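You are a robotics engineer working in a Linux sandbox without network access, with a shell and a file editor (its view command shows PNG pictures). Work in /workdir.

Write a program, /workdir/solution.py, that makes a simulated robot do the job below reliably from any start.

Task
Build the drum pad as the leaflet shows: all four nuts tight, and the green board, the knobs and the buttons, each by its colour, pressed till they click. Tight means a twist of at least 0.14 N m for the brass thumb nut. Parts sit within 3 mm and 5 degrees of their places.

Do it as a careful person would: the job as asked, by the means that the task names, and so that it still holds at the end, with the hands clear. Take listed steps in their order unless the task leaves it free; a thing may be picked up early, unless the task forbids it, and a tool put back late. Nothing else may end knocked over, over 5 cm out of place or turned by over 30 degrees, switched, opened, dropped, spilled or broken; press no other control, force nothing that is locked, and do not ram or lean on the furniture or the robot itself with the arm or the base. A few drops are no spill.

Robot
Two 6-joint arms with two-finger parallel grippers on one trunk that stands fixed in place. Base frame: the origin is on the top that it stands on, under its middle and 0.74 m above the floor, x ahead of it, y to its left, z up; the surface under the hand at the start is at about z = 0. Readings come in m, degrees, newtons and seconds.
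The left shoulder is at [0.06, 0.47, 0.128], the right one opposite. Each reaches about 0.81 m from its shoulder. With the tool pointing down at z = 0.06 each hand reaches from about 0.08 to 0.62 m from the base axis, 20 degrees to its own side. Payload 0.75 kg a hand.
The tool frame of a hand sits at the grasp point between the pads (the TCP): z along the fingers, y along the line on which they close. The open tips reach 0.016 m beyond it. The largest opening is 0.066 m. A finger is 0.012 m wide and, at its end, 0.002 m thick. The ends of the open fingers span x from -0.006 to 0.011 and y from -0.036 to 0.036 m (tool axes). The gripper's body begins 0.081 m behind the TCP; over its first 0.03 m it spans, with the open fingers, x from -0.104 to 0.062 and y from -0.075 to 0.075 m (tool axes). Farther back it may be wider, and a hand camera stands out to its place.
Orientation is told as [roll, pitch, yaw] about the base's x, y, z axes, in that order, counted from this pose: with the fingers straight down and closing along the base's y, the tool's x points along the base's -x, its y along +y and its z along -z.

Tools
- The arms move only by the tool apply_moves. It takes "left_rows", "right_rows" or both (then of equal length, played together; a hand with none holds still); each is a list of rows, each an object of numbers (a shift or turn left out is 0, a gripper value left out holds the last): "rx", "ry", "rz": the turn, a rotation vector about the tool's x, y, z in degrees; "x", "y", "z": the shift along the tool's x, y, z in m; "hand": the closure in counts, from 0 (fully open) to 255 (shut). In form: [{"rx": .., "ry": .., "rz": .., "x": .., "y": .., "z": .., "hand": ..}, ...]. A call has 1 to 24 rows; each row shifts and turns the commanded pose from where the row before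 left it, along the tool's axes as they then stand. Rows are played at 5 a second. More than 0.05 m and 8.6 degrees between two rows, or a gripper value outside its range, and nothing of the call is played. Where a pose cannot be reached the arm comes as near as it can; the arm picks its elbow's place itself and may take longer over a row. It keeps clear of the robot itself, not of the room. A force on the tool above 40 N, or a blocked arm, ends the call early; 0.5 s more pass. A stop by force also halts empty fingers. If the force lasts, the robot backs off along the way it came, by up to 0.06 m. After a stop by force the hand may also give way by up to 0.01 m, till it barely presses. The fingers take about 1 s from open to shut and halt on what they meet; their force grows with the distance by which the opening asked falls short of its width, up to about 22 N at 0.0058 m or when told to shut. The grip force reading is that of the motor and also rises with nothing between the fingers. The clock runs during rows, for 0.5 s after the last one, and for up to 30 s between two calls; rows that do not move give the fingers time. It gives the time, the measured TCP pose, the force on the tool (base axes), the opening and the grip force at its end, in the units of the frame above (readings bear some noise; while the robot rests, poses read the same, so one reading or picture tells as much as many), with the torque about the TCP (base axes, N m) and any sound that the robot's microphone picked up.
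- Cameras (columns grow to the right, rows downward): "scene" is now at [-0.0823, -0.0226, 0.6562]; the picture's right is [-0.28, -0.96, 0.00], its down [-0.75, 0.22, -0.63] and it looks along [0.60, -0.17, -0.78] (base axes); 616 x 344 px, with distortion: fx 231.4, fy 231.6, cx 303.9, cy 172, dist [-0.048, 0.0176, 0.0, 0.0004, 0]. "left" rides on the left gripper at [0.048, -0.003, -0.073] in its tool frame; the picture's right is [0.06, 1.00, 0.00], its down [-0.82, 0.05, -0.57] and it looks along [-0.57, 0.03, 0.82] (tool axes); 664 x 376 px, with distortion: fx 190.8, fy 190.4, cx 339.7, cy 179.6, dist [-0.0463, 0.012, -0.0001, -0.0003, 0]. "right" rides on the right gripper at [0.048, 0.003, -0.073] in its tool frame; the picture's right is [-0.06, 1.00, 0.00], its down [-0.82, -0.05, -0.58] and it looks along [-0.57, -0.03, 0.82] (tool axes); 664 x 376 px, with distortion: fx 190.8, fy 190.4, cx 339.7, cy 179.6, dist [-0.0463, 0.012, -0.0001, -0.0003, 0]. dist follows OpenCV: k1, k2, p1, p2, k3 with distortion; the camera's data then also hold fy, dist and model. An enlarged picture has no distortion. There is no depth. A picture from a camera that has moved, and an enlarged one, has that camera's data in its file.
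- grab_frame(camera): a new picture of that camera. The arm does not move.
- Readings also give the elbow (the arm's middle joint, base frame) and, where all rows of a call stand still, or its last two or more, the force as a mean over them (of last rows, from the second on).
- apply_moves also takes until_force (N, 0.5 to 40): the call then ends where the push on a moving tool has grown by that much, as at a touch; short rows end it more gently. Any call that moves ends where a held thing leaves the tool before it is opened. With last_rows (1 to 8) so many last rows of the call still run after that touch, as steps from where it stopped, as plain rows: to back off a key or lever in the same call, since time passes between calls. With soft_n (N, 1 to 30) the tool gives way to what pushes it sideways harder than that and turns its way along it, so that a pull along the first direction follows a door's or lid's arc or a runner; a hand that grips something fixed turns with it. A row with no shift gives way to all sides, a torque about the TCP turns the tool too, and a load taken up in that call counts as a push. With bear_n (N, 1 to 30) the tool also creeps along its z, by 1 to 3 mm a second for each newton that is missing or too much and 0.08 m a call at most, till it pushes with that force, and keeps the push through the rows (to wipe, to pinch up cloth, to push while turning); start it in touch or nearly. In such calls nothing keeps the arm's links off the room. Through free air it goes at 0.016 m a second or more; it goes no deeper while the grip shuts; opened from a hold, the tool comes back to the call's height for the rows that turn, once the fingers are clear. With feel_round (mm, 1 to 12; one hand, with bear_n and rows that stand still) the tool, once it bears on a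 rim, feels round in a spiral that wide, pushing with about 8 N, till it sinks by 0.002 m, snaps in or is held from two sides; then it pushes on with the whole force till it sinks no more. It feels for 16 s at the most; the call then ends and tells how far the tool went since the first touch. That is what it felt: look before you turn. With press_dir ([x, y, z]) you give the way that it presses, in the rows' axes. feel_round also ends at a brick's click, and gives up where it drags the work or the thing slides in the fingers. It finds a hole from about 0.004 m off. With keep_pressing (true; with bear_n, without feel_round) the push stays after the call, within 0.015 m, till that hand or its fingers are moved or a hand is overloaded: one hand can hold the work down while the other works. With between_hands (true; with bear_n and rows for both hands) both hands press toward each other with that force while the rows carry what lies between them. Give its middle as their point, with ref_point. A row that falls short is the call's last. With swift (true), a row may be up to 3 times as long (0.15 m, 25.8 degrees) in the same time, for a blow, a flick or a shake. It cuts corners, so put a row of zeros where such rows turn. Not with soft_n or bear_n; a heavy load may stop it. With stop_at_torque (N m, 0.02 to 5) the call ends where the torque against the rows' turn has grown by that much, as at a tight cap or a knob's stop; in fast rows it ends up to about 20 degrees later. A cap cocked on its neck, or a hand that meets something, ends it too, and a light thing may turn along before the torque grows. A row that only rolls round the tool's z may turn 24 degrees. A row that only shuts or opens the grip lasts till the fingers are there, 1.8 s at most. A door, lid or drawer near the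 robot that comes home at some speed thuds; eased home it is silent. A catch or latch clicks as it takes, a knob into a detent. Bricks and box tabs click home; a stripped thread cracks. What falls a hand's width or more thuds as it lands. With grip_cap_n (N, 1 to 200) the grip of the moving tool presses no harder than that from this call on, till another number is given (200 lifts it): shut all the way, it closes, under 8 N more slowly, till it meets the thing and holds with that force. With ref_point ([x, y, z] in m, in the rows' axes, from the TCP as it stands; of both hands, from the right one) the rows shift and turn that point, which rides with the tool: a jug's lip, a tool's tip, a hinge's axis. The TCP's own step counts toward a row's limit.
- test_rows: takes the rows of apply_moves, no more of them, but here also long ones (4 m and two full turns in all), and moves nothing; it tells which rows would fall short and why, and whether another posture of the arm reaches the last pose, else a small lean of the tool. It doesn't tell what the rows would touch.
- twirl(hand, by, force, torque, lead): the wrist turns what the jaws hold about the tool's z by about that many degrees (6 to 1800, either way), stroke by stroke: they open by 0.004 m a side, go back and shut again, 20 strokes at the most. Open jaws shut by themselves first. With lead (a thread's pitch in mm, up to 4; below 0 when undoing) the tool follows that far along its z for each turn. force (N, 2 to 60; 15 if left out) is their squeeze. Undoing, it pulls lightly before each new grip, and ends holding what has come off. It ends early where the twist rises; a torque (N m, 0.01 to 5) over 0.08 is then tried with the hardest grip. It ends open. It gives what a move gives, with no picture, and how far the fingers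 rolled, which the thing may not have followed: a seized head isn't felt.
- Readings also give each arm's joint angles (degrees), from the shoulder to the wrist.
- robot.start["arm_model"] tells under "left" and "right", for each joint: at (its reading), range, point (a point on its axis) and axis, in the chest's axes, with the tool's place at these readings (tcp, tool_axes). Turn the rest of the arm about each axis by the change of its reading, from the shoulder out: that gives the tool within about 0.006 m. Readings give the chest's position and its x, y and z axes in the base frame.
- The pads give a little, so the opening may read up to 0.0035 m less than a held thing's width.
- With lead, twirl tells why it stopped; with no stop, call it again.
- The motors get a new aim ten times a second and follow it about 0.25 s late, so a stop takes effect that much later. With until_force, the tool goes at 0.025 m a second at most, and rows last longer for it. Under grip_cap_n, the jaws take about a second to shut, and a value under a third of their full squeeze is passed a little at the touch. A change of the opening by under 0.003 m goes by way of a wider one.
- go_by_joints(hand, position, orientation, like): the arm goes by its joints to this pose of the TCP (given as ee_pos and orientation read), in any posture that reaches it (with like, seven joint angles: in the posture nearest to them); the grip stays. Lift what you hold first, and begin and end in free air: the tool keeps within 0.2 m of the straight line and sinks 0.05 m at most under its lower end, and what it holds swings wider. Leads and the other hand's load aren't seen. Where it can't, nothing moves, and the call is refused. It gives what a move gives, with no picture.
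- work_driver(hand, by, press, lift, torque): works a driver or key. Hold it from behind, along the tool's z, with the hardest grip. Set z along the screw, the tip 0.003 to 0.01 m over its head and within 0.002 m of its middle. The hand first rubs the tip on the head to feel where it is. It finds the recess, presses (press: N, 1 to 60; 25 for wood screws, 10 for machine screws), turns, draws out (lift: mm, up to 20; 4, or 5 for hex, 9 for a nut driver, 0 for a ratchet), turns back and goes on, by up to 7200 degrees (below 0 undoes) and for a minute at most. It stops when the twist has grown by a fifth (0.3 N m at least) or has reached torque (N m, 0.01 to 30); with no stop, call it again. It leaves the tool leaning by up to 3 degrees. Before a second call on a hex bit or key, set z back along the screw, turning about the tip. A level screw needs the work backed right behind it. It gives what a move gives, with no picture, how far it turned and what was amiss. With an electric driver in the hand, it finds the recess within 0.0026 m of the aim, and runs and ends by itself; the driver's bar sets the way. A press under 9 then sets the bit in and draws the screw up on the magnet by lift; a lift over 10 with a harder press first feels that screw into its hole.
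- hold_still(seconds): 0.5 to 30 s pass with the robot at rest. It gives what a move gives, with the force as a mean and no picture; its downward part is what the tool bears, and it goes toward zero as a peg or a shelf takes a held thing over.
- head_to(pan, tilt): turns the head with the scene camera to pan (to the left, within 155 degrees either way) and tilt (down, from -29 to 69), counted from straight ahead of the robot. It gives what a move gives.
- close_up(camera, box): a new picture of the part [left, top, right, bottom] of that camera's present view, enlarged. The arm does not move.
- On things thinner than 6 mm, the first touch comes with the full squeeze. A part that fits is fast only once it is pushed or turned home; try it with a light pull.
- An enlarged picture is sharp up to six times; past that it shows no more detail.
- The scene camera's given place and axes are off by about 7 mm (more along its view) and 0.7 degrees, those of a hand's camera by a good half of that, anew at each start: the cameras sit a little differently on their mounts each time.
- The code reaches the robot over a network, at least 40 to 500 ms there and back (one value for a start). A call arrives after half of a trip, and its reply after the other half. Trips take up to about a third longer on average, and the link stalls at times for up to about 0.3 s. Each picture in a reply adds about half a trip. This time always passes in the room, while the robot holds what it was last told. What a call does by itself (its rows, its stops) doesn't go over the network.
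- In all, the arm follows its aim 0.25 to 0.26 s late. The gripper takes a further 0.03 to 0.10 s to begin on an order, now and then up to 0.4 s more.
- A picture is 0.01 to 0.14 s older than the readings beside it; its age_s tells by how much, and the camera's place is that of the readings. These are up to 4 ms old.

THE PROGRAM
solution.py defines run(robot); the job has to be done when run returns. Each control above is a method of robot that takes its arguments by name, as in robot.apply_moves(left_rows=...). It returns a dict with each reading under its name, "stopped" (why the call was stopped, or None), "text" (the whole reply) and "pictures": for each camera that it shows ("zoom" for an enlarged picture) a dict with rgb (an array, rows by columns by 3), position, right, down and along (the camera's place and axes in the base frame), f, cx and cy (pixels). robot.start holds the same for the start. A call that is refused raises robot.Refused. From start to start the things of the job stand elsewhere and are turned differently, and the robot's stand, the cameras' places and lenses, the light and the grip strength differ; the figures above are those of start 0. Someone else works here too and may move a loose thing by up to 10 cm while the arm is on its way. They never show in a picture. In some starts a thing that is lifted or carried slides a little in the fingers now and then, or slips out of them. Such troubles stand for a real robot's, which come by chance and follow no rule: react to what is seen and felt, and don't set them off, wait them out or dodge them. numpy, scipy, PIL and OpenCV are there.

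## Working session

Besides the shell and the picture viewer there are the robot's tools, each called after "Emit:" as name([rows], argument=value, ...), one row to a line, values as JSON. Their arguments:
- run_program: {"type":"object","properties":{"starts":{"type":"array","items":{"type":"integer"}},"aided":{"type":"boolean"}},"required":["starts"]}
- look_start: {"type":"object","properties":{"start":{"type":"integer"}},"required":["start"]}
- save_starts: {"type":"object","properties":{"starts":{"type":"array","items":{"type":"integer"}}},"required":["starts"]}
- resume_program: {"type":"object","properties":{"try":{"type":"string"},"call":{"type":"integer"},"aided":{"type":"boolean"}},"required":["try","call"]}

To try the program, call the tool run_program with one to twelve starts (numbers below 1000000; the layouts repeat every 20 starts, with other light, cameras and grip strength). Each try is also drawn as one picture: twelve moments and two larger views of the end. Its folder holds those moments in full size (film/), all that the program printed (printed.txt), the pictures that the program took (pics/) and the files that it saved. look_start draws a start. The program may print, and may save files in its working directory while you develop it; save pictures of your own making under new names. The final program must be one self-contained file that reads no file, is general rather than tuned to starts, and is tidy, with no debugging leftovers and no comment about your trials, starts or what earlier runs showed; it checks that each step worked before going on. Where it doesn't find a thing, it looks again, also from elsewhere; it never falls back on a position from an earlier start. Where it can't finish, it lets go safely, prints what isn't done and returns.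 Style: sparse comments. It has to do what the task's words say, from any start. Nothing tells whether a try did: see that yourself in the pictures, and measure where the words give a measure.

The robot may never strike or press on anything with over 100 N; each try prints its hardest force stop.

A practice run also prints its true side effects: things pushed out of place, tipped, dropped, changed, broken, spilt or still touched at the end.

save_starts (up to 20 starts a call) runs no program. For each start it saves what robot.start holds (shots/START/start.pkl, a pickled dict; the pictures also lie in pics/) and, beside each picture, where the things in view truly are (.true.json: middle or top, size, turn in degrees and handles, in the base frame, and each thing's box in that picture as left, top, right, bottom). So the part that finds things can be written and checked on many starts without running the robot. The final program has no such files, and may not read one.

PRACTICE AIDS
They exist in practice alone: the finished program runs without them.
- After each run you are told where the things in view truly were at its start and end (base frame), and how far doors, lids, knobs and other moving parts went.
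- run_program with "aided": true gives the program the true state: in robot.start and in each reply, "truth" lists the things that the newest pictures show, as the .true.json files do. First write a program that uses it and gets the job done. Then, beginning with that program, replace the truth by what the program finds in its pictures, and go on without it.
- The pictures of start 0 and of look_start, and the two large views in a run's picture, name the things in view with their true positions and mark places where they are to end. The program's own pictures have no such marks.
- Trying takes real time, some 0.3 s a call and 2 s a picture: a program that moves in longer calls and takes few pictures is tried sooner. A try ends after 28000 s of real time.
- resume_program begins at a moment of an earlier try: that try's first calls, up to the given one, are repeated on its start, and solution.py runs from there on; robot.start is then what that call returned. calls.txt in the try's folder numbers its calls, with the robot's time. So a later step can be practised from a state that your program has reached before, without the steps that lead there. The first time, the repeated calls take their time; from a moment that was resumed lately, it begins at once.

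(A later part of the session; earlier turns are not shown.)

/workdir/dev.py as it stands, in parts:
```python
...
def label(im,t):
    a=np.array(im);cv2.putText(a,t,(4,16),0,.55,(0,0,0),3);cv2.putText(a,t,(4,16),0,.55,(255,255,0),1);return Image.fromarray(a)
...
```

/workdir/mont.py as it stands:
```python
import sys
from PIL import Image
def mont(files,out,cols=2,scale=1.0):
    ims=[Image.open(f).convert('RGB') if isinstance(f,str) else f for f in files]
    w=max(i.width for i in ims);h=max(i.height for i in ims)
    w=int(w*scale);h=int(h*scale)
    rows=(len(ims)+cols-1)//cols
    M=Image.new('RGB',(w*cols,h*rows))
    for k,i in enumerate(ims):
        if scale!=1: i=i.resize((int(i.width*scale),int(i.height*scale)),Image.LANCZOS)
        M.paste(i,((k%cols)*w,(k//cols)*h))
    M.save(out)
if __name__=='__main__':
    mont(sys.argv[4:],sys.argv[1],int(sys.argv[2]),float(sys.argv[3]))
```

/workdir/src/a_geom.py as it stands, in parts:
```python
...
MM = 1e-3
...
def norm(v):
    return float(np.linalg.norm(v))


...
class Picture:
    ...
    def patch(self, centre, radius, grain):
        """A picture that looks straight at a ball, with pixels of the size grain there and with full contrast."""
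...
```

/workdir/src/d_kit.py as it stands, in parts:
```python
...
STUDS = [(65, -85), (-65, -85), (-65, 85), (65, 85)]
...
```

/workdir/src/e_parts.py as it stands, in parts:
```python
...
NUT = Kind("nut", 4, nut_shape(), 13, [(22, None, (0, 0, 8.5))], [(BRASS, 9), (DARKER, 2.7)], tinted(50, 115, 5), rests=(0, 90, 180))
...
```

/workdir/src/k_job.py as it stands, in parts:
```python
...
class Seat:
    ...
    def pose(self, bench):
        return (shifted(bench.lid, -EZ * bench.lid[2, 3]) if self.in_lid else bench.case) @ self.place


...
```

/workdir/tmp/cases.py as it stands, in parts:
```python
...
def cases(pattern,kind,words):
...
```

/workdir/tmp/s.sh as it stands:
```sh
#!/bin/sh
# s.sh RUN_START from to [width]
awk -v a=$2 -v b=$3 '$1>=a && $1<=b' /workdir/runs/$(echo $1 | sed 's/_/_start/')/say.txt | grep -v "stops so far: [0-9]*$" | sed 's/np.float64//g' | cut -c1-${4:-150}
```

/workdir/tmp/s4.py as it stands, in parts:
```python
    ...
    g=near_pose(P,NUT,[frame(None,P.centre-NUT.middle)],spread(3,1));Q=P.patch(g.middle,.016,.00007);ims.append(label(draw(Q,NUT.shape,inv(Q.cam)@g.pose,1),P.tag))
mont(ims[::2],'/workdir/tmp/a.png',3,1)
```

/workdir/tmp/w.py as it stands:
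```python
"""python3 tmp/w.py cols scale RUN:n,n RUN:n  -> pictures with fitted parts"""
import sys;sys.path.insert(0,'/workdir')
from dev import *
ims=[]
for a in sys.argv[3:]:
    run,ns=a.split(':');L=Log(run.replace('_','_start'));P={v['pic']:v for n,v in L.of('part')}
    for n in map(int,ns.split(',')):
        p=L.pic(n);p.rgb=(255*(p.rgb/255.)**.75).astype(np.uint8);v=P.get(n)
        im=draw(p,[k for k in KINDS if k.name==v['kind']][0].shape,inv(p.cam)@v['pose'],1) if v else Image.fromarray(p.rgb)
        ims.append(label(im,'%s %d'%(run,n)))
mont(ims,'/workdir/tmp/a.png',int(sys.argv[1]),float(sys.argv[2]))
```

```bash
cd /workdir && cat tmp/cases.py dev.py; sed -n 1,211p src/b_edges.py
```

```text
import sys;sys.path.insert(0,'/workdir')
from dev import *
import re
def cases(pattern,kind,words):
    for r in sorted(glob.glob('/workdir/runs/'+pattern)):
        run=os.path.basename(r);L=Log(run)
        W={}
        for l in open(r+'/say.txt'):
            m=re.match(r'(\d+) \d+ (hold|aimed|seated|examine|nut) ',l)
            if m:W[int(m[1])]=m[2]
        for n,v in L.of('part'):
            if v['kind']==kind.name and W.get(n) in words and v['pic'] in L.files:
                P=L.pic(v['pic']);ts=[t for t in P.truth or [] if _N.get(t['name'])==kind.name]
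                if not ts:continue
                t=min(ts,key=lambda t:norm(t['centre']-L.c-v['pose'][:3,3]))
                P.tool=P.cam@inv(P.meta['mount']);P.t=t;P.centre=t['centre']-L.c;P.word=W[n];P.pose=v['pose'];P.tag='%s:%d'%(run.replace('start',''),n)
                yield P
import dev
_N={k:v.name for k,v in dev._NAMES.items()}
import glob,json,pickle,sys,os
from PIL import Image
from mont import mont
for _f in sorted(glob.glob('/workdir/src/*.py')): exec(compile(open(_f).read(),_f,'exec'))
np.set_printoptions(precision=2,suppress=True,linewidth=200)
def loadpic(base):
    d=json.load(open(base+'.json'));d['rgb']=np.array(Image.open(base+'.png').convert('RGB'));return Picture(d)
def rect(P,cam,z,x0,x1,y0,y1,s=5,grid=10):
    xs=np.arange(x1,x0,-1/s);ys=np.arange(y1,y0,-1/s)
    X=np.stack(list(np.meshgrid(xs,ys,indexing='ij'))+[np.full((len(xs),len(ys)),z)],-1)*MM
    im=sample(P.rgb,P.project(apply(inv(cam),X))).copy()
    im=(255*(im/255.)**.7).astype(np.uint8)
    for x in range(int(np.ceil(x0/grid))*grid,int(x1),grid):
        for y in range(int(np.ceil(y0/grid))*grid,int(y1),grid):
            cv2.circle(im,(int((y1-y)*s),int((x1-x)*s)),1,(255,0,255) if x and y else (0,255,0),-1)
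        cv2.putText(im,str(x),(0,int((x1-x)*s)+4),0,.4,(255,255,0),1)
    for y in range(int(np.ceil(y0/grid))*grid,int(y1),grid): cv2.putText(im,str(y),(int((y1-y)*s)-10,10),0,.35,(255,255,0),1)
    return Image.fromarray(im)
def draw(pic,shape,T,s=2,im=None,col=(255,0,255)):
    im=cv2.resize(pic.rgb,None,fx=s,fy=s,interpolation=cv2.INTER_CUBIC) if im is None else np.array(im)
    X,uv,n,_,_,_=traced(pic,shape,T)
    for p in uv: cv2.circle(im,tuple(int(round(v*16)) for v in (p+.5)*s-.5),12,col,-1,cv2.LINE_AA,4)
    return Image.fromarray(im)
def label(im,t):
    a=np.array(im);cv2.putText(a,t,(4,16),0,.55,(0,0,0),3);cv2.putText(a,t,(4,16),0,.55,(255,255,0),1);return Image.fromarray(a)
def tune(build,x,sig,reaches,verbose=True):
    """build(x)-> list of (pic, shape in camera frame with fixed topology); x dict."""
    keys=list(sig);x0=np.array([x[k] for k in keys],float);S=np.array([sig[k] for k in keys],float)
    for reach in reaches:
        base=build(x);G=[]
        for pic,sh in base:
            s2=Edges(sh.table.copy(),sh.blocks);s2.table[:,16]=np.arange(len(sh.table))
            X,uv,n,sl,tone,idx=traced(pic,s2,np.eye(4));idx=idx.astype(int)
            r,w=nearest_edges(pic,uv,n,tone,reach) if len(idx) else (np.zeros(0),)*2
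            G.append((idx,sl,r,w*sh.table[idx,16]/(1+(r/(.4*reach))**2)**2))
        J=[]
        for k in keys:
            y=dict(x);y[k]+=1e-4
            J.append(np.concatenate([((b.table[g[0],:3]-a.table[g[0],:3])*g[1]).sum(1)/1e-4 for (_,a),(_,b),g in zip(base,build(y),G)]))
        J=np.array(J).T;r=np.concatenate([g[2] for g in G]);w=np.concatenate([g[3] for g in G])/(.4*reach)**2
        cur=np.array([x[k] for k in keys])
        d=np.linalg.solve(J.T@(J*w[:,None])+np.diag(1/S**2),J.T@(w*r)-(cur-x0)/S**2)
        for k,v in zip(keys,d):x[k]+=v
    if verbose:print('rms',round(np.sqrt((w*r*r).sum()/w.sum()),2),'in',round(float((w*(.4*reach)**2).mean()),2))
    return x
U6=np.r_[[MM]*3,[DEG]*3]
exec(open('/workdir/dbg.py').read())
def entries(run):
    f=open(f'/workdir/runs/{run}/log.pkl','rb');out=[]
    while True:
        try:out.append(pickle.load(f))
        except Exception:return out
class Log:
    def __init__(s,run):
        s.run=run;s.E=entries(run);s.start=s.E[0][2]
        files=[f[:-4] for f in sorted(glob.glob(f'/workdir/runs/{run}/pics/*.png'),key=lambda f:int(os.path.basename(f).split('_')[0]))]
        ns=[e[0] for e in s.E if e[1]=='call' and e[2] in('grab_frame','close_up')]
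        files=[f for f in files if not os.path.basename(f).startswith('000_')]
        s.files=dict(zip(ns,files[len(files)-len(ns):] if len(files)>len(ns) else files));s.meta={e[0]:e[2] for e in s.E if e[1]=='pic'}
        s.calls={e[0]:e[2:] for e in s.E if e[1]=='call'}
        pl=[t for t in s.start.get('truth') or [] if t['name']=='top plate']
        s.c=np.array([pl[0]['centre'][0],pl[0]['centre'][1]-.232,0]) if pl else None
    def pic(s,n):
        P=loadpic(s.files[n]);m=s.meta.get(n);P.n=n;P.run=s.run;P.truth=s.calls[n][2].get('truth');P.meta=m
        if m:
            P.cam=m['cam']
            if m['hidden'] is not None:P.hidden=cv2.imdecode(m['hidden'],0)>0
        return P
    def of(s,k):return [(e[0],)+e[2:] for e in s.E if e[1]==k]
def img(P,g=.8):return label(Image.fromarray((255*(P.rgb/255.)**g).astype(np.uint8)),str(getattr(P,'n','')))
def loadjob(run,n):
    n=max(k for k in (int(f.split('check_')[1][:-4]) for f in glob.glob(f'/workdir/runs/{run}/check_*.pkl')) if k<=n)
    class R:Refused=KeyError
    _D.back=open(f'/workdir/runs/{run}/check_{n}.pkl','rb');R.start=pickle.load(_D.back)[0];_D.robot=R
    return resumed(Job(R),R)


# ---------------------------------------------------------------- fitting edge models

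ANY = (0, 0, 0)
LIGHTER, DARKER = (1, 0, 0), (-1, 0, 0)


class Edges:
    """Points on a body's edges, each between a flat face and a wall.

    tone is the way that the colour (in Lab) differs inside the body's outline from outside.
    A crease is used whenever its face shows, any other point only where it forms the outline.
    """

    def __init__(self, table=None, blocks=()):
        self.table = np.zeros((0, 17)) if table is None else table
        self.blocks = list(blocks)

    def __add__(self, other):
        return Edges(np.vstack([self.table, other.table]), self.blocks + other.blocks)

    @staticmethod
    def of(points, tangent, face, wall, tone, crease=False, weight=1.0):
        n = len(points)
        columns = [np.broadcast_to(np.asarray(c, float), (n, 3)) for c in (points, tangent, face, wall, unit(tone))]
        return Edges(np.hstack(columns + [np.tile([float(crease), weight], (n, 1))]))

    def at(self, T):
        table = self.table.copy()
        table[:, :3] = apply(T, table[:, :3])
        for k in (3, 6, 9):
            table[:, k:k + 3] = table[:, k:k + 3] @ T[:3, :3].T
        return Edges(table, [(T @ B, half) for B, half in self.blocks])

    def plain(self):
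        """The same edges, with no hue asked of them."""
        table = self.table.copy()
        table[table[:, 13:15].any(1), 12:15] = 0
        return Edges(table, self.blocks)

    def seen_from(self, eye):
        """Rows of place, tangent, inward direction, tone and weight for the points in sight."""
        t = self.table
        view = unit(eye - t[:, :3])
        face, wall = (view * t[:, 6:9]).sum(1), (view * t[:, 9:12]).sum(1)
        keep = ((face > 0.05) & ((wall < 0.03) | (t[:, 15] > 0))) | ((face < 0.03) & (wall > 0.03))
        inward = -np.where((face > 0.05)[:, None], t[:, 9:12], t[:, 6:9] + t[:, 9:12])
        weight = t[:, 16:] * np.linalg.norm(np.cross(view, t[:, 3:6]), axis=1, keepdims=True)
        rows = np.hstack([t[:, :6], inward, t[:, 12:15], weight])[keep]
        return rows[~behind(self.blocks, rows[:, :3], eye)]


def behind(blocks, X, eye):
    """Which points have one of the boxes or drums between them and the eye."""
    hit = np.zeros(len(X), bool)
    for B, half in blocks:
        a = (X - B[:3, 3]) @ B[:3, :3]
        d = (eye - B[:3, 3]) @ B[:3, :3] - a + 1e-9
        if len(half) == 3:
            t0, t1 = (-half - a) / d, (half - a) / d
        else:
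            dd = (d[:, :2] ** 2).sum(1)
            nearest = -(a[:, :2] * d[:, :2]).sum(1) / dd
            chord = np.sqrt(np.maximum(nearest ** 2 - ((a[:, :2] ** 2).sum(1) - half[0] ** 2) / dd, 0))
            t0 = np.stack([nearest - chord, (-half[1] - a[:, 2]) / d[:, 2]], 1)
            t1 = np.stack([nearest + chord, (half[1] - a[:, 2]) / d[:, 2]], 1)
        hit |= np.minimum(np.maximum(t0, t1).min(1), 1) > np.maximum(np.minimum(t0, t1).max(1), 0)
    return hit


def block(x, y, half, z0, z1):
    """A box, or with one half size a drum, that hides what is behind it. The builders take mm."""
    return Edges(blocks=[(frame(None, np.array([x, y, (z0 + z1) / 2]) * MM),
                          (np.r_[half, (z1 - z0) / 2] - 0.15) * MM)])


def line(a, b, face, wall, tone, step=3.0, trim=1.5, **kind):
    a, b = np.array(a, float), np.array(b, float)
    along = unit(b - a)
    points = np.linspace(a + trim * along, b - trim * along, max(2, round(norm(b - a) / step)))
    return Edges.of(points * MM, along, face, wall, tone, **kind)


def oblong(x, y, hx, hy, z, tone, up=1, out=1, **kind):
    edges = Edges()
    for s in (1, -1):
        edges += line((x + s * hx, y - hy, z), (x + s * hx, y + hy, z), up * EZ, out * s * EX, tone, **kind)
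        edges += line((x - hx, y + s * hy, z), (x + hx, y + s * hy, z), up * EZ, out * s * EY, tone, **kind)
    return edges


def cuboid(x, y, hx, hy, z0, z1, tone):
    edges = oblong(x, y, hx, hy, z1, tone, crease=True) + oblong(x, y, hx, hy, z0, tone, up=-1)
    for s in (1, -1):
        for t in (1, -1):
            edges += line((x + s * hx, y + t * hy, z0), (x + s * hx, y + t * hy, z1), s * EX, t * EY, tone)
    return edges + block(x, y, (hx, hy), z0, z1)


def ring(x, y, r, z, tone, up=1, out=1, n=28, **kind):
    a = np.arange(n) * 2 * np.pi / n
    radial = np.stack([np.cos(a), np.sin(a), 0 * a], 1)
    return Edges.of((radial * r + [x, y, z]) * MM, np.cross(EZ, radial), up * EZ, out * radial, tone, **kind)


def flank(x, y, r0, z0, r1, z1, tone, levels=4, n=48, **kind):
    """The sides of a drum or cone; only those on the outline are ever used."""
    a = np.repeat(np.arange(n) * 2 * np.pi / n, levels)
    t = np.tile((np.arange(levels) + 0.7) / (levels + 0.4), n)[:, None]
    before, radial, after = (np.stack([np.cos(a + d), np.sin(a + d), 0 * a], 1) for d in (-np.pi / n, 0, np.pi / n))
    points = radial * (r0 + t * (r1 - r0)) + EZ * (z0 + t * (z1 - z0)) + [x, y, 0]
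    faces = [unit(side * (z1 - z0) + EZ * (r0 - r1)) for side in (before, after)]
    return Edges.of(points * MM, unit(radial * (r1 - r0) + EZ * (z1 - z0)), *faces, tone, **kind)


def traced(pic, shape, T):
    """A shape at pose T in the camera's frame: its points, their pixels and inward normals, tones, weights."""
    rows = shape.seen_from(inv(T)[:3, 3])
    X = apply(T, rows[:, :3])
    uv = pic.project(X)
    keep = (X[:, 2] > 0.02) & (np.abs(X[:, :2]).max(1) < 2.3 * X[:, 2]) & pic.shows(uv)
    rows, X, uv = rows[keep], X[keep], uv[keep]
    slope = np.stack([(pic.project(X + 1e-5 * e) - uv) / 1e-5 for e in np.eye(3)], -1)
    along = unit(np.einsum("nij,nj->ni", slope, rows[:, 3:6] @ T[:3, :3].T))
    normal = along[:, ::-1] * [1, -1]
    inward = np.einsum("nij,nj->ni", slope, rows[:, 6:9] @ T[:3, :3].T)
    normal *= np.where((normal * inward).sum(1) < 0, -1, 1)[:, None]
    return X, uv, normal, np.einsum("ni,nij->nj", normal, slope), rows[:, 9:12], rows[:, 12]


def edge_strength(pic, uv, normal, tone, steps, blur=1.0):
    """The colour step across each point's edge, at the given distances along its normal."""
    along = normal[:, ::-1] * [1, -1]
    at = uv[:, None] + normal[:, None] * steps[None, :, None]
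    side = np.array([-1.0, 0, 1.0])[:, None, None, None] * blur * along[None, :, None]
    half = blur * normal[None, :, None]
    step = (sample(pic.lab, at + side + half) - sample(pic.lab, at + side - half)).mean(0)
    signed = np.einsum("nsc,nc->ns", step, tone)
    strength = np.where(tone.any(1)[:, None], signed, np.linalg.norm(step, axis=2))
    return np.maximum(strength, 0) * pic.shows(at, 1)


def nearest_edges(pic, uv, normal, tone, reach):
    """For each point the distance to the picture's best edge near it, and how distinct that is."""
    pitch = max(0.5, reach / 10)
    steps = np.arange(-np.ceil(reach / pitch) - 1, np.ceil(reach / pitch) + 2) * pitch
    g = edge_strength(pic, uv, normal, tone, steps, max(1.0, pitch * 0.7))
    mid = g[:, 1:-1]
    peak = (mid >= g[:, :-2]) & (mid > g[:, 2:]) & (mid > 1.5)
    merit = peak * np.sqrt(mid) * np.exp(-0.5 * (steps[1:-1] / (0.8 * reach)) ** 2)
    k, i = merit.argmax(1) + 1, np.arange(len(uv))
    a, b, c = g[i, k - 1], g[i, k], g[i, k + 1]
    distance = steps[k] + pitch * np.clip(0.5 * (a - c) / np.minimum(a - 2 * b + c, -1e-6), -0.5, 0.5)
    return distance, (merit.max(1) > 0) * np.clip((b - 1.0) / 6.0, 0, 1)


class Fit:
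    """A fitted pose, its information matrix, the share of the model's edges found, and their count."""

    def __init__(self, pose, info, share, count):
        self.pose, self.info, self.share, self.count = pose, info, share, count


def fit(views, shape, pose, prior, reaches, moving_camera=False, guess=None):
    """Fits a shape's pose in views, pairs of a picture and its camera's pose.

    With moving_camera the shape stands still, and pose is that of the tool that carries the cameras.
    prior is the information matrix of the given pose, guess another pose to begin from.
    """
    T = pose if guess is None else guess
    info, share, count = np.zeros((6, 6)), 0.0, 0.0
    for reach in reaches:
        J, r, w, weight, near = [], [], [], [], []
        for pic, cam in views:
            world = T @ cam if moving_camera else cam
            X, uv, normal, slope, tone, wt = traced(pic, shape, inv(world) if moving_camera else inv(cam) @ T)
            if len(X) == 0:
                continue
            scale = max(1.5, reach * pic.f[0] / views[0][0].f[0])
            distance, clear = nearest_edges(pic, uv, normal, tone, scale)
            g = slope @ world[:3, :3].T * (-1 if moving_camera else 1)
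            J.append(np.hstack([g, np.cross(apply(world, X) - T[:3, 3], g)]))
            r.append(distance), w.append(clear * wt), weight.append(wt), near.append(np.full(len(X), scale))
        if sum(map(len, r)) < 6:
            return Fit(T, np.zeros((6, 6)), 0.0, 0.0)
        J, r, w, weight, near = map(np.concatenate, (J, r, w, weight, near))
        d, away = np.zeros(6), offset(T, pose)
        for narrow in (1.0, 0.6, 0.4, 0.35):
            k = w / (1 + ((r - J @ d) / (narrow * near)) ** 2) ** 2 / (0.6 * near) ** 2
            info = J.T @ (J * k[:, None])
            d = np.linalg.solve(info + prior, J.T @ (k * r) - prior @ away)
        T = nudged(T, d)
        count = float((w * np.exp(-0.5 * ((r - J @ d) / (0.5 * near)) ** 2)).sum())
        share = count / weight.sum()
    return Fit(T, info, share, count)


def likely_views(pic, shape, cams, count):
    """Of many camera poses close to the first, the indices of those that best explain the blurred picture."""
    X, _, normal, _, tone, _ = traced(pic, shape, inv(cams[0]))
    if len(X) < 10:
        return [0]
    some = slice(None, None, len(X) // 220 + 1)
    X, normal, tone = apply(cams[0], X[some]), normal[some], tone[some]
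    soft, scores = slopes(cv2.GaussianBlur(pic.lab, (0, 0), 3.0)), []
    for batch in np.array_split(np.array(cams), len(cams) // 300 + 1):
        uv = pic.project((X[None] - batch[:, None, :3, 3]) @ batch[:, :3, :3])
        step = sum(sample(s, uv) * normal[None, :, k, None] for k, s in enumerate(soft))
        scores.append((np.tanh((step * tone).sum(2) / 1.2) * pic.shows(uv)).sum(1))
    return list(np.argsort(-np.concatenate(scores))[:count])
```

```bash
cd /workdir && cat src/a_geom.py
```

```text
"""Builds the finger drum pad with two soft arms, guided by the hand cameras.

The arms' readings are off by millimetres and degrees, so every picture is fitted to an edge
model of the kit. That gives the hand's true pose, and it trains a model of the arm's error.
Poses are 4 x 4 matrices in the kit's frame: the origin is on the bench under the case's
middle, x points to the case's back, y to its left.
"""
from functools import cache
from itertools import chain, islice, zip_longest

import cv2
import numpy as np
from scipy import ndimage, spatial
from scipy.spatial.transform import Rotation

cv2.setNumThreads(1)
MM = 1e-3
DEG = np.pi / 180
EX, EY, EZ = np.eye(3)
DOWN = np.diag([-1.0, 1.0, -1.0])


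# ---------------------------------------------------------------- geometry

def unit(v):
    v = np.asarray(v, float)
    return v / np.maximum(np.linalg.norm(v, axis=-1, keepdims=True), 1e-12)


def norm(v):
    return float(np.linalg.norm(v))


def rot(v):
    return cv2.Rodrigues(np.asarray(v, float))[0]


def rotvec(R):
    s = 0.5 * np.array([R[2, 1] - R[1, 2], R[0, 2] - R[2, 0], R[1, 0] - R[0, 1]])
    c, n = 0.5 * (np.trace(R) - 1), norm(s)
    if c < -0.99:
        return Rotation.from_matrix(R).as_rotvec()
    return s if n < 1e-9 else s * np.arctan2(n, c) / n


def frame(R=None, p=(0, 0, 0)):
    T = np.eye(4)
    if R is not None:
        T[:3, :3] = R
    T[:3, 3] = p
    return T


def inv(T):
    return frame(T[:3, :3].T, -T[:3, :3].T @ T[:3, 3])


def apply(T, X):
    return np.asarray(X, float) @ T[:3, :3].T + T[:3, 3]


def shifted(T, d):
    return frame(T[:3, :3], T[:3, 3] + d)


def nudged(T, d):
    """T shifted by d[:3] and turned about its own origin by d[3:], both in the outer axes."""
    return frame(rot(d[3:]) @ T[:3, :3], T[:3, 3] + d[:3])


def offset(A, B):
    """The d for which nudged(B, d) is A."""
    return np.r_[A[:3, 3] - B[:3, 3], rotvec(A[:3, :3] @ B[:3, :3].T)]


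def square(R):
    U, _, V = np.linalg.svd(np.asarray(R, float))
    return U @ V


def angle_between(a, b):
    return float(np.arccos(np.clip(unit(a) @ unit(b), -1, 1)))


def aligning(a, b):
    """The least rotation that takes direction a to b."""
    axis = np.cross(unit(a), unit(b))
    if norm(axis) < 1e-6:
        axis = np.cross(a, EX if abs(unit(a)[0]) < 0.9 else EY)
    return rot(unit(axis) * angle_between(a, b))


def heading(a):
    return np.array([np.cos(a), np.sin(a), 0.0])


def pointing_down(yaw):
    return rot(EZ * yaw) @ DOWN


def wrap(a, period=2 * np.pi):
    return (a + period / 2) % period - period / 2


def spread(shift, turn, axes=np.eye(3)):
    """Information matrix of a pose known to so many mm and degrees (numbers or triples)."""
    scaled = np.kron(np.eye(2), axes) / np.r_[np.broadcast_to(shift, 3) * MM, np.broadcast_to(turn, 3) * DEG]
    return scaled @ scaled.T


# ---------------------------------------------------------------- pictures

class Picture:
    """One picture with its lens. told is the camera's pose as the robot reads it, cam the true one."""

    def __init__(self, data):
        self.rgb = np.ascontiguousarray(data["rgb"], np.uint8)
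        self.h, self.w = self.rgb.shape[:2]
        self.f = np.array([data["f"], data.get("fy", data["f"])], float)
        self.c = np.array([data["cx"], data["cy"]], float)
        self.dist = np.array(data.get("dist", np.zeros(5)), float)
        self.told = frame(square(np.array([data["right"], data["down"], data["along"]]).T), data["position"])
        self.cam, self.hidden, self.sure, self.height_doubt = self.told, None, False, MM
        self._lab = None

    @property
    def lab(self):
        if self._lab is None:
            self._lab = cv2.GaussianBlur(to_lab(self.rgb), (0, 0), 0.7)
        return self._lab

    def bend(self, n):
        k1, k2, p1, p2, k3 = self.dist
        x, y = n[..., 0], n[..., 1]
        r2 = np.minimum(x * x + y * y, 6.0)
        g = 1 + r2 * (k1 + r2 * (k2 + r2 * k3))
        return np.stack([x * g + 2 * p1 * x * y + p2 * (r2 + 2 * x * x),
                         y * g + p1 * (r2 + 2 * y * y) + 2 * p2 * x * y], -1)

    def project(self, X):
        """Pixels of points given in the camera's frame."""
        n = X[..., :2] / np.maximum(X[..., 2:], 1e-3)
        return (self.bend(n) if self.dist.any() else n) * self.f + self.c

    def rays(self, uv):
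        goal = (np.asarray(uv, float) - self.c) / self.f
        n = goal.copy()
        for _ in range(12 if self.dist.any() else 0):
            n += goal - self.bend(n)
        return np.concatenate([n, np.ones_like(n[..., :1])], -1)

    def pixels(self, X):
        return self.project(apply(inv(self.cam), X))

    def on_level(self, uv, z):
        d = self.rays(uv) @ self.cam[:3, :3].T
        return self.cam[:3, 3] + d * (z - self.cam[2, 3]) / np.minimum(d[..., 2:], -1e-3)

    def box_round(self, centre, radius):
        """The part of the picture to enlarge for a ball given in the camera's frame."""
        uv = self.project(centre + radius * np.vstack([np.eye(3), -np.eye(3)]))
        size = np.array([self.w, self.h])
        span = size * np.clip((np.ptp(uv, axis=0) / size).max(), 1 / 6, 0.8)
        corner = np.clip(self.project(centre) - span / 2, 0, size - span)
        return [int(v) for v in np.r_[corner, corner + span]]

    def patch(self, centre, radius, grain):
        """A picture that looks straight at a ball, with pixels of the size grain there and with full contrast."""
        X = apply(inv(self.cam), centre)
        R, n, f = aligning(EZ, X), int(radius / grain), norm(X) / grain
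        v, u = np.mgrid[-n:n + 1, -n:n + 1]
        uv = self.project(np.dstack([u, v, np.full(u.shape, f)]) @ R.T)
        shrink = norm(uv[n, n + 1] - uv[n, n])
        rgb = cv2.GaussianBlur(self.rgb, (0, 0), 0.35 * min(shrink, 12)) if shrink > 1.3 else self.rgb
        right, down, along = (self.cam[:3, :3] @ R).T
        pic = Picture(dict(rgb=sample(rgb, uv), f=f, cx=n, cy=n, right=right, down=down, along=along, position=self.cam[:3, 3]))
        pic.hidden = ~self.shows(uv)
        pic.lab[:] *= 8.5 / np.clip(np.percentile(np.linalg.norm(np.dstack(slopes(pic.lab)), axis=2), 95), 4, 8.5)
        return pic

    def sees(self, X, margin=2):
        X = apply(inv(self.cam), X)
        return (np.abs(X[..., :2]).max(-1) < 2.3 * X[..., 2]) & self.shows(self.project(X), margin)

    def shows(self, uv, margin=2):
        u, v = uv[..., 0], uv[..., 1]
        ok = (u >= margin) & (v >= margin) & (u < self.w - 1 - margin) & (v < self.h - 1 - margin)
        if self.hidden is not None:
            ok &= ~self.hidden[np.clip(v + 0.5, 0, self.h - 1).astype(int), np.clip(u + 0.5, 0, self.w - 1).astype(int)]
        return ok


def to_lab(rgb):
    return cv2.cvtColor(rgb.astype(np.float32) / 255, cv2.COLOR_RGB2Lab)


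def sample(image, uv):
    """Bilinear samples of an image at an array of pixel places."""
    flat = np.clip(uv.reshape(-1, 2), -9, 9999).astype(np.float32)
    n = len(flat)
    grid = np.resize(flat, (n // 4096 + 1, min(n, 4096), 2))
    out = cv2.remap(image, grid, None, cv2.INTER_LINEAR, borderMode=cv2.BORDER_REPLICATE)
    return out.reshape((-1,) + image.shape[2:])[:n].reshape(uv.shape[:-1] + image.shape[2:])


def slopes(image):
    return [cv2.Sobel(image, cv2.CV_32F, *d) / 8 for d in ((1, 0), (0, 1))]
```

```bash
cd /workdir && cat > tmp/e2.py <<'EOF'
from cases import *
C=[];seen=set()
for P in cases('021*',NUT,('hold',)):
    d=[norm(P.pose[:2,3]/MM-s) for s in STUDS];k=int(np.argmin(d))
    if d[k]<12:
        P.stud=np.r_[STUDS[k],62]*MM;P.first=(P.run,k) not in seen;seen.add((P.run,k));P.k=k;P._lab=None;C.append(P)
pickle.dump([{**P.__dict__} for P in C],open('/workdir/tmp/studpics.pkl','wb'))
ims=[]
for P in C:
    if P.first:
        p=P.patch(P.stud,.010,.11*MM);ims.append(label(Image.fromarray(p.rgb),P.tag[4:]))
print(len(C),len(ims));mont(ims,'/workdir/tmp/a.png',9,.85)
EOF
cd tmp && python3 e2.py
```

```text
95 42
```

View /workdir/tmp/a.png

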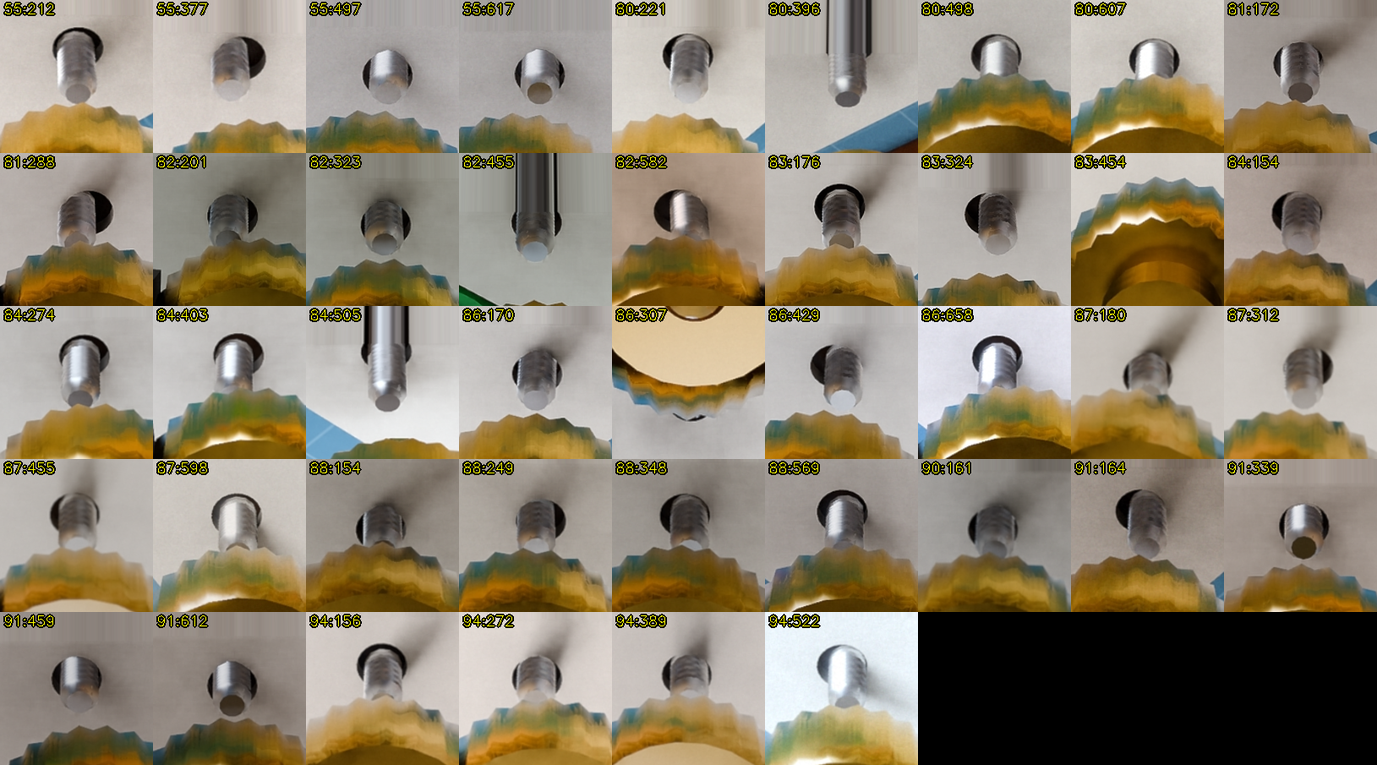

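```bash
cd /workdir && tmp/s.sh 021_88 336 470 120 | grep -E " at | aimed|case|seated|nut |way in" ; echo; tmp/s.sh 021_86 417 555 120 | grep -E " at .* -2.50| aimed|case|seated|nut |way in"
```

```text
337 526 case 0.87 [-1.3 0.4 0.0 0.0 -0.0 -0.6]
337 526 ===== front right nut 0
337 526 grip nut 2.07 ('left', 0, 10, (-0.0), (0.0), 0.012) [-74.9 48.0 62.1 2.7 60.6 -1.4]
340 531 examine nut 0.72 [-134.2 -106.8 16.0] 0.08 ERR[-0.2 0.2 0.0] tilt 0/0 foot 9 True
340 531 grip nut 0.24 ('left', 0, 10, (-0.0), (0.0), 0.012) [-73.3 48.7 60.5 -2.2 62.5 2.0]
345 539 way in 0.00 [-66.2 46.3 54.6 -0.9 71.5 -6.1]
352 547 aimed [-0.1 -0.1 4.9 0.4 0.2 -0.3] ERR[-0.3 -0.0 -0.1] tilt 0/1 foot 68
353 549   at [0.3 -0.5 3.3] 1.15 [1.0 -2.4 1.5]
354 550   at [0.6 -1.7 2.8] -2.50 [2.6 -6.6 7.9]
362 559 aimed [0.1 0.2 5.0 -0.2 0.0 0.4] ERR[-0.1 0.3 -1.0] tilt 0/1 foot 68
363 561   at [0.3 -1.4 3.2] 1.15 [3.7 -5.6 0.8]
364 562   at [0.5 -2.0 2.9] -2.50 [3.2 -5.5 7.3]
371 569 aimed [1.3 0.2 5.5 0.9 0.5 0.1] ERR[0.1 -0.8 -0.5] tilt 1/2 foot 68
372 571   at [0.7 -0.5 3.4] 1.15 [3.0 -5.4 2.2]
373 573   at [1.1 -1.2 2.0] -2.50 [0.7 -4.7 1.6]
381 581 aimed [-1.5 -0.2 5.8 0.1 -0.2 -0.0] ERR[0.3 -0.1 -0.2] tilt 0/1 foot 69
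382 583   at [0.1 -0.7 2.9] 1.15 [4.2 -9.5 1.9]
383 584   at [0.4 -1.3 2.9] -2.50 [2.8 -7.9 6.3]
389 590 aimed [-0.0 1.0 4.9 0.3 0.3 -0.0] ERR[-0.2 0.0 -0.1] tilt 0/2 foot 68
390 592   at [0.7 -1.0 3.0] 1.15 [2.8 -8.0 4.5]
391 593   at [0.9 -1.4 3.0] -2.50 [4.1 -5.6 7.3]
400 603 aimed [-0.4 -1.0 4.5 0.7 0.4 -0.1] ERR[0.4 -1.0 -0.5] tilt 0/2 foot 67
401 605   at [0.2 -1.3 3.0] 1.15 [3.1 -6.9 4.2]
402 606   at [0.4 -1.7 3.0] -2.50 [1.9 -5.3 8.4]
411 616 aimed [0.9 2.0 4.7 0.1 0.0 -0.1] ERR[0.7 -0.9 -1.3] tilt 0/2 foot 68
412 618   at [-0.3 -1.1 2.9] 1.15 [3.4 -7.4 0.9]
413 619   at [0.1 -1.7 2.8] -2.50 [2.5 -6.5 7.0]
420 626 aimed [-1.3 -1.7 5.4 0.4 0.0 -0.1] ERR[0.5 -0.7 -0.6] tilt 0/2 foot 68
421 628   at [0.5 -1.1 3.1] 1.15 [4.4 -8.4 5.1]
422 629   at [0.6 -1.4 3.1] -2.50 [2.7 -5.6 7.2]
423 631 TROUBLE the front right nut doesn't go in
423 631 ===== front right nut 1
432 647 case 0.87 [-1.3 0.3 0.0 0.0 -0.0 -0.6]
438 647 grip nut 2.03 ('right', 0, 15, (0.0), (0.0), 0.012) [75.7 35.9 84.8 -2.6 41.9 1.0]
441 656 examine nut 0.69 [-154.5 -35.9 15.8] 0.06 ERR[-0.5 0.1 -0.2] tilt 0/0 foot 9 True
441 656 grip nut 0.21 ('right', 0, 15, (0.0), (0.0), 0.012) [74.7 37.1 81.8 1.4 46.5 -2.2]
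446 664 way in 0.00 [63.0 30.7 81.6 1.9 54.1 -4.2]
453 672 aimed [0.2 -0.3 5.8 -0.8 0.1 -0.1] ERR[-1.0 0.8 -0.2] tilt 0/1 foot 68
454 673   at [0.6 0.5 2.9] 1.15 [1.3 2.3 3.6]
455 675   at [1.1 1.8 2.9] -2.50 [0.7 2.9 7.7]
464 684 aimed [-0.4 0.1 4.7 0.3 -0.2 -0.1] ERR[-0.6 1.0 -0.3] tilt 0/1 foot 68
465 686   at [0.6 1.6 3.1] 1.15 [-3.3 -4.1 3.9]
466 688   at [1.3 3.6 2.8] -2.50 [0.8 1.7 9.2]

418 561 case 0.89 [-1.8 0.2 0.0 0.0 -0.0 -0.3]
418 561 ===== front right nut 0
418 561 grip nut 2.03 ('left', 0, 10, (-0.0), (0.0), 0.012) [-81.9 51.7 58.8 0.3 59.2 3.3]
421 567 examine nut 0.77 [-200.4 -129.7 6.4] 0.18 ERR[-0.4 0.3 -0.6] tilt 0/0 foot 0 True
421 567 grip nut 0.04 ('left', 0, 10, (0.0), (0.0), 0.012) [-81.9 51.4 59.0 0.6 59.1 3.2]
426 574 way in 0.00 [-67.3 46.6 55.6 0.4 68.2 4.9]
432 580 aimed [-0.1 0.1 5.9 0.2 -0.1 -0.1] ERR[-0.4 -0.3 -1.1] tilt 0/1 foot 69
434 582   at [0.3 -1.3 2.7] -2.50 [-3.1 6.8 3.3]
442 590 aimed [0.0 0.2 6.1 0.1 -0.2 -0.1] ERR[0.7 -0.2 -0.9] tilt 0/1 foot 69
444 592   at [-0.1 -1.3 3.0] -2.50 [1.9 -4.6 5.7]
451 598 aimed [0.9 0.1 5.0 0.3 -0.1 0.0] ERR[0.5 -0.3 -1.0] tilt 0/2 foot 68
453 601   at [0.2 -0.6 2.5] -2.50 [0.9 -3.5 9.0]
459 606 aimed [-1.4 0.1 5.8 0.1 -0.0 0.0] ERR[0.3 -0.3 -1.2] tilt 0/2 foot 69
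461 608   at [-0.1 -0.6 2.8] -2.50 [-2.8 7.3 4.4]
468 614 aimed [0.1 1.3 5.3 -0.3 -0.1 -0.1] ERR[-0.2 -1.1 -0.7] tilt 0/1 foot 68
470 617   at [0.7 -1.1 2.9] -2.50 [2.0 -4.8 7.9]
479 626 aimed [-0.7 -1.3 5.0 0.2 0.1 -0.1] ERR[0.0 -0.7 -1.0] tilt 0/2 foot 68
481 628   at [0.2 -1.0 2.9] -2.50 [0.4 -3.9 7.3]
490 637 aimed [1.7 2.0 4.6 0.8 0.4 -0.0] ERR[0.4 -0.5 -0.4] tilt 0/2 foot 67
492 640   at [1.2 -2.4 2.0] -2.50 [1.9 -4.0 2.6]
501 648 aimed [-2.1 -2.3 5.1 -0.2 -0.0 0.1] ERR[0.6 -0.6 -0.9] tilt 0/1 foot 68
503 651   at [0.1 -1.3 2.7] -2.50 [1.1 -5.7 8.6]
504 652 TROUBLE the front right nut doesn't go in
504 652 ===== front right nut 1
513 667 case 0.90 [-1.8 0.1 0.0 0.0 -0.0 -0.3]
519 667 grip nut 2.03 ('left', 0, 10, (-0.0), (0.0), 0.012) [-84.6 31.2 94.8 -0.0 43.6 3.7]
522 674 examine nut 0.80 [-239.3 -14.9 6.6] 0.16 ERR[-0.3 0.1 -0.4] tilt 0/0 foot 0 False
522 674 grip nut 0.06 ('left', 0, 10, (-0.0), (0.0), 0.012) [-84.9 31.0 94.8 0.8 43.7 2.9]
527 682 way in 0.00 [-67.3 47.1 54.2 0.3 69.6 5.7]
536 691 aimed [0.4 -0.4 5.1 0.6 0.4 -0.1] ERR[0.2 -1.0 -0.9] tilt 0/2 foot 68
538 694   at [0.6 -1.1 3.0] -2.50 [3.3 -6.0 5.6]
546 701 aimed [0.2 0.3 4.9 0.1 0.1 -0.1] ERR[-0.1 -0.2 -0.2] tilt 0/1 foot 67
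548 704   at [0.9 -1.8 2.9] -2.50 [2.4 -6.9 5.9]
```

```bash
cd /workdir && grep -h " case " runs/021_start{88,86,81,55,80,94}/say.txt | head -40; python3 tmp/w.py 2 1.1 021_88:337 021_86:418 021_81:277 021_94:376
```

```text
9 10 case 0.93 [-0.5 -0.2 0.0 0.0 -0.0 -0.0]
238 366 case 0.87 [-1.4 0.4 0.0 0.0 -0.0 -0.6]
337 526 case 0.87 [-1.3 0.4 0.0 0.0 -0.0 -0.6]
432 647 case 0.87 [-1.3 0.3 0.0 0.0 -0.0 -0.6]
557 838 case 0.88 [-1.2 0.6 0.0 0.0 -0.0 -0.6]
753 1122 case 0.87 [-8.4 -3.6 0.0 0.0 -0.0 -5.2]
9 6 case 0.92 [-0.5 -0.2 0.0 0.0 -0.0 -0.0]
292 384 case 0.88 [-1.9 0.3 0.0 0.0 -0.0 -0.4]
418 561 case 0.89 [-1.8 0.2 0.0 0.0 -0.0 -0.3]
513 667 case 0.90 [-1.8 0.1 0.0 0.0 -0.0 -0.3]
646 852 case 0.90 [-1.8 0.3 0.0 0.0 -0.0 -0.4]
752 1009 case 0.17 [-9.7 -0.5 0.0 0.0 -0.0 -0.8]
752 1009 case 0.90 [-17.5 -7.3 0.0 0.0 -0.0 -10.3]
814 1087 case 0.90 [-22.5 -9.0 0.0 0.0 -0.0 -13.2]
9 8 case 0.91 [-0.5 -0.3 0.0 0.0 -0.0 -0.0]
38 54 case 0.91 [-0.5 -0.3 0.0 0.0 -0.0 -0.0]
277 406 case 0.84 [-0.1 1.5 0.0 0.0 -0.0 -0.2]
312 452 case 0.84 [-0.1 1.5 0.0 0.0 -0.0 -0.2]
344 493 case 0.84 [-0.0 1.4 0.0 0.0 -0.0 -0.2]
377 534 case 0.84 [-0.0 1.3 0.0 0.0 -0.0 -0.2]
407 568 case 0.85 [-0.0 1.4 0.0 0.0 -0.0 -0.2]
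420 583 case 0.85 [0.0 1.4 0.0 0.0 -0.0 -0.2]
433 598 case 0.85 [0.0 1.4 0.0 0.0 -0.0 -0.2]
446 613 case 0.85 [0.0 1.4 0.0 0.0 -0.0 -0.2]
9 10 case 0.92 [-0.5 -0.2 0.0 0.0 -0.0 -0.0]
366 486 case 0.85 [1.8 0.0 0.0 0.0 -0.0 -0.1]
486 659 case 0.86 [2.0 0.1 0.0 0.0 -0.0 -0.1]
606 838 case 0.87 [2.0 0.2 0.0 0.0 -0.0 -0.2]
722 1006 case 0.86 [-9.2 -7.6 0.0 0.0 -0.0 -8.1]
773 1073 case 0.86 [-9.1 -7.5 0.0 0.0 -0.0 -8.1]
1094 1494 case 0.83 [-9.3 -7.4 0.0 0.0 -0.0 -8.1]
1204 1623 case 0.83 [-9.1 -7.4 0.0 0.0 -0.0 -8.1]
9 7 case 0.91 [-0.5 -0.2 0.0 0.0 -0.0 -0.0]
335 416 case 0.89 [-1.1 -0.5 0.0 -0.0 -0.0 -0.3]
381 462 case 0.89 [-1.4 -0.2 0.0 -0.0 -0.0 -0.1]
486 619 case 0.89 [-1.3 -0.1 0.0 -0.0 -0.0 -0.1]
594 768 case 0.90 [-1.5 -0.1 0.0 -0.0 -0.0 -0.2]
658 862 case 0.91 [-10.7 -5.4 0.0 -0.0 -0.0 -6.2]
741 956 case 0.91 [-10.9 -5.3 0.0 -0.0 -0.0 -6.2]
9 10 case 0.90 [-0.4 -0.3 0.0 0.0 -0.0 -0.0]Traceback (most recent call last):
  File "/workdir/tmp/w.py", line 8, in <module>
    p=L.pic(n);p.rgb=(255*(p.rgb/255.)**.75).astype(np.uint8);v=P.get(n)
  File "/workdir/dev.py", line 64, in pic
    P=loadpic(s.files[n]);m=s.meta.get(n);P.n=n;P.run=s.run;P.truth=s.calls[n][2].get('truth');P.meta=m
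              ~~~~~~~^^^
KeyError: 376
```

View /workdir/tmp/a.png

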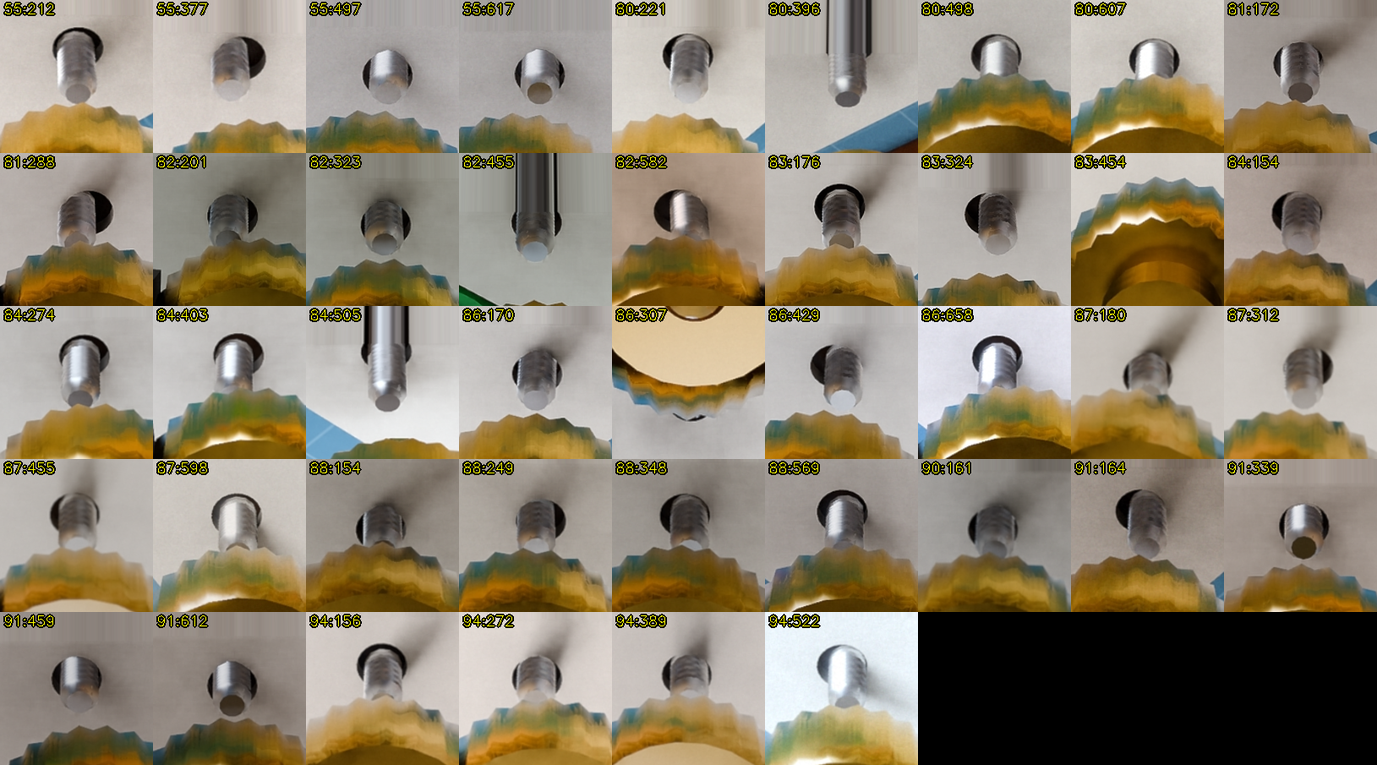

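```bash
cd /workdir && python3 tmp/w.py 2 1.1 021_88:9,337 021_86:418 021_81:277
```

```text
(no output)
```

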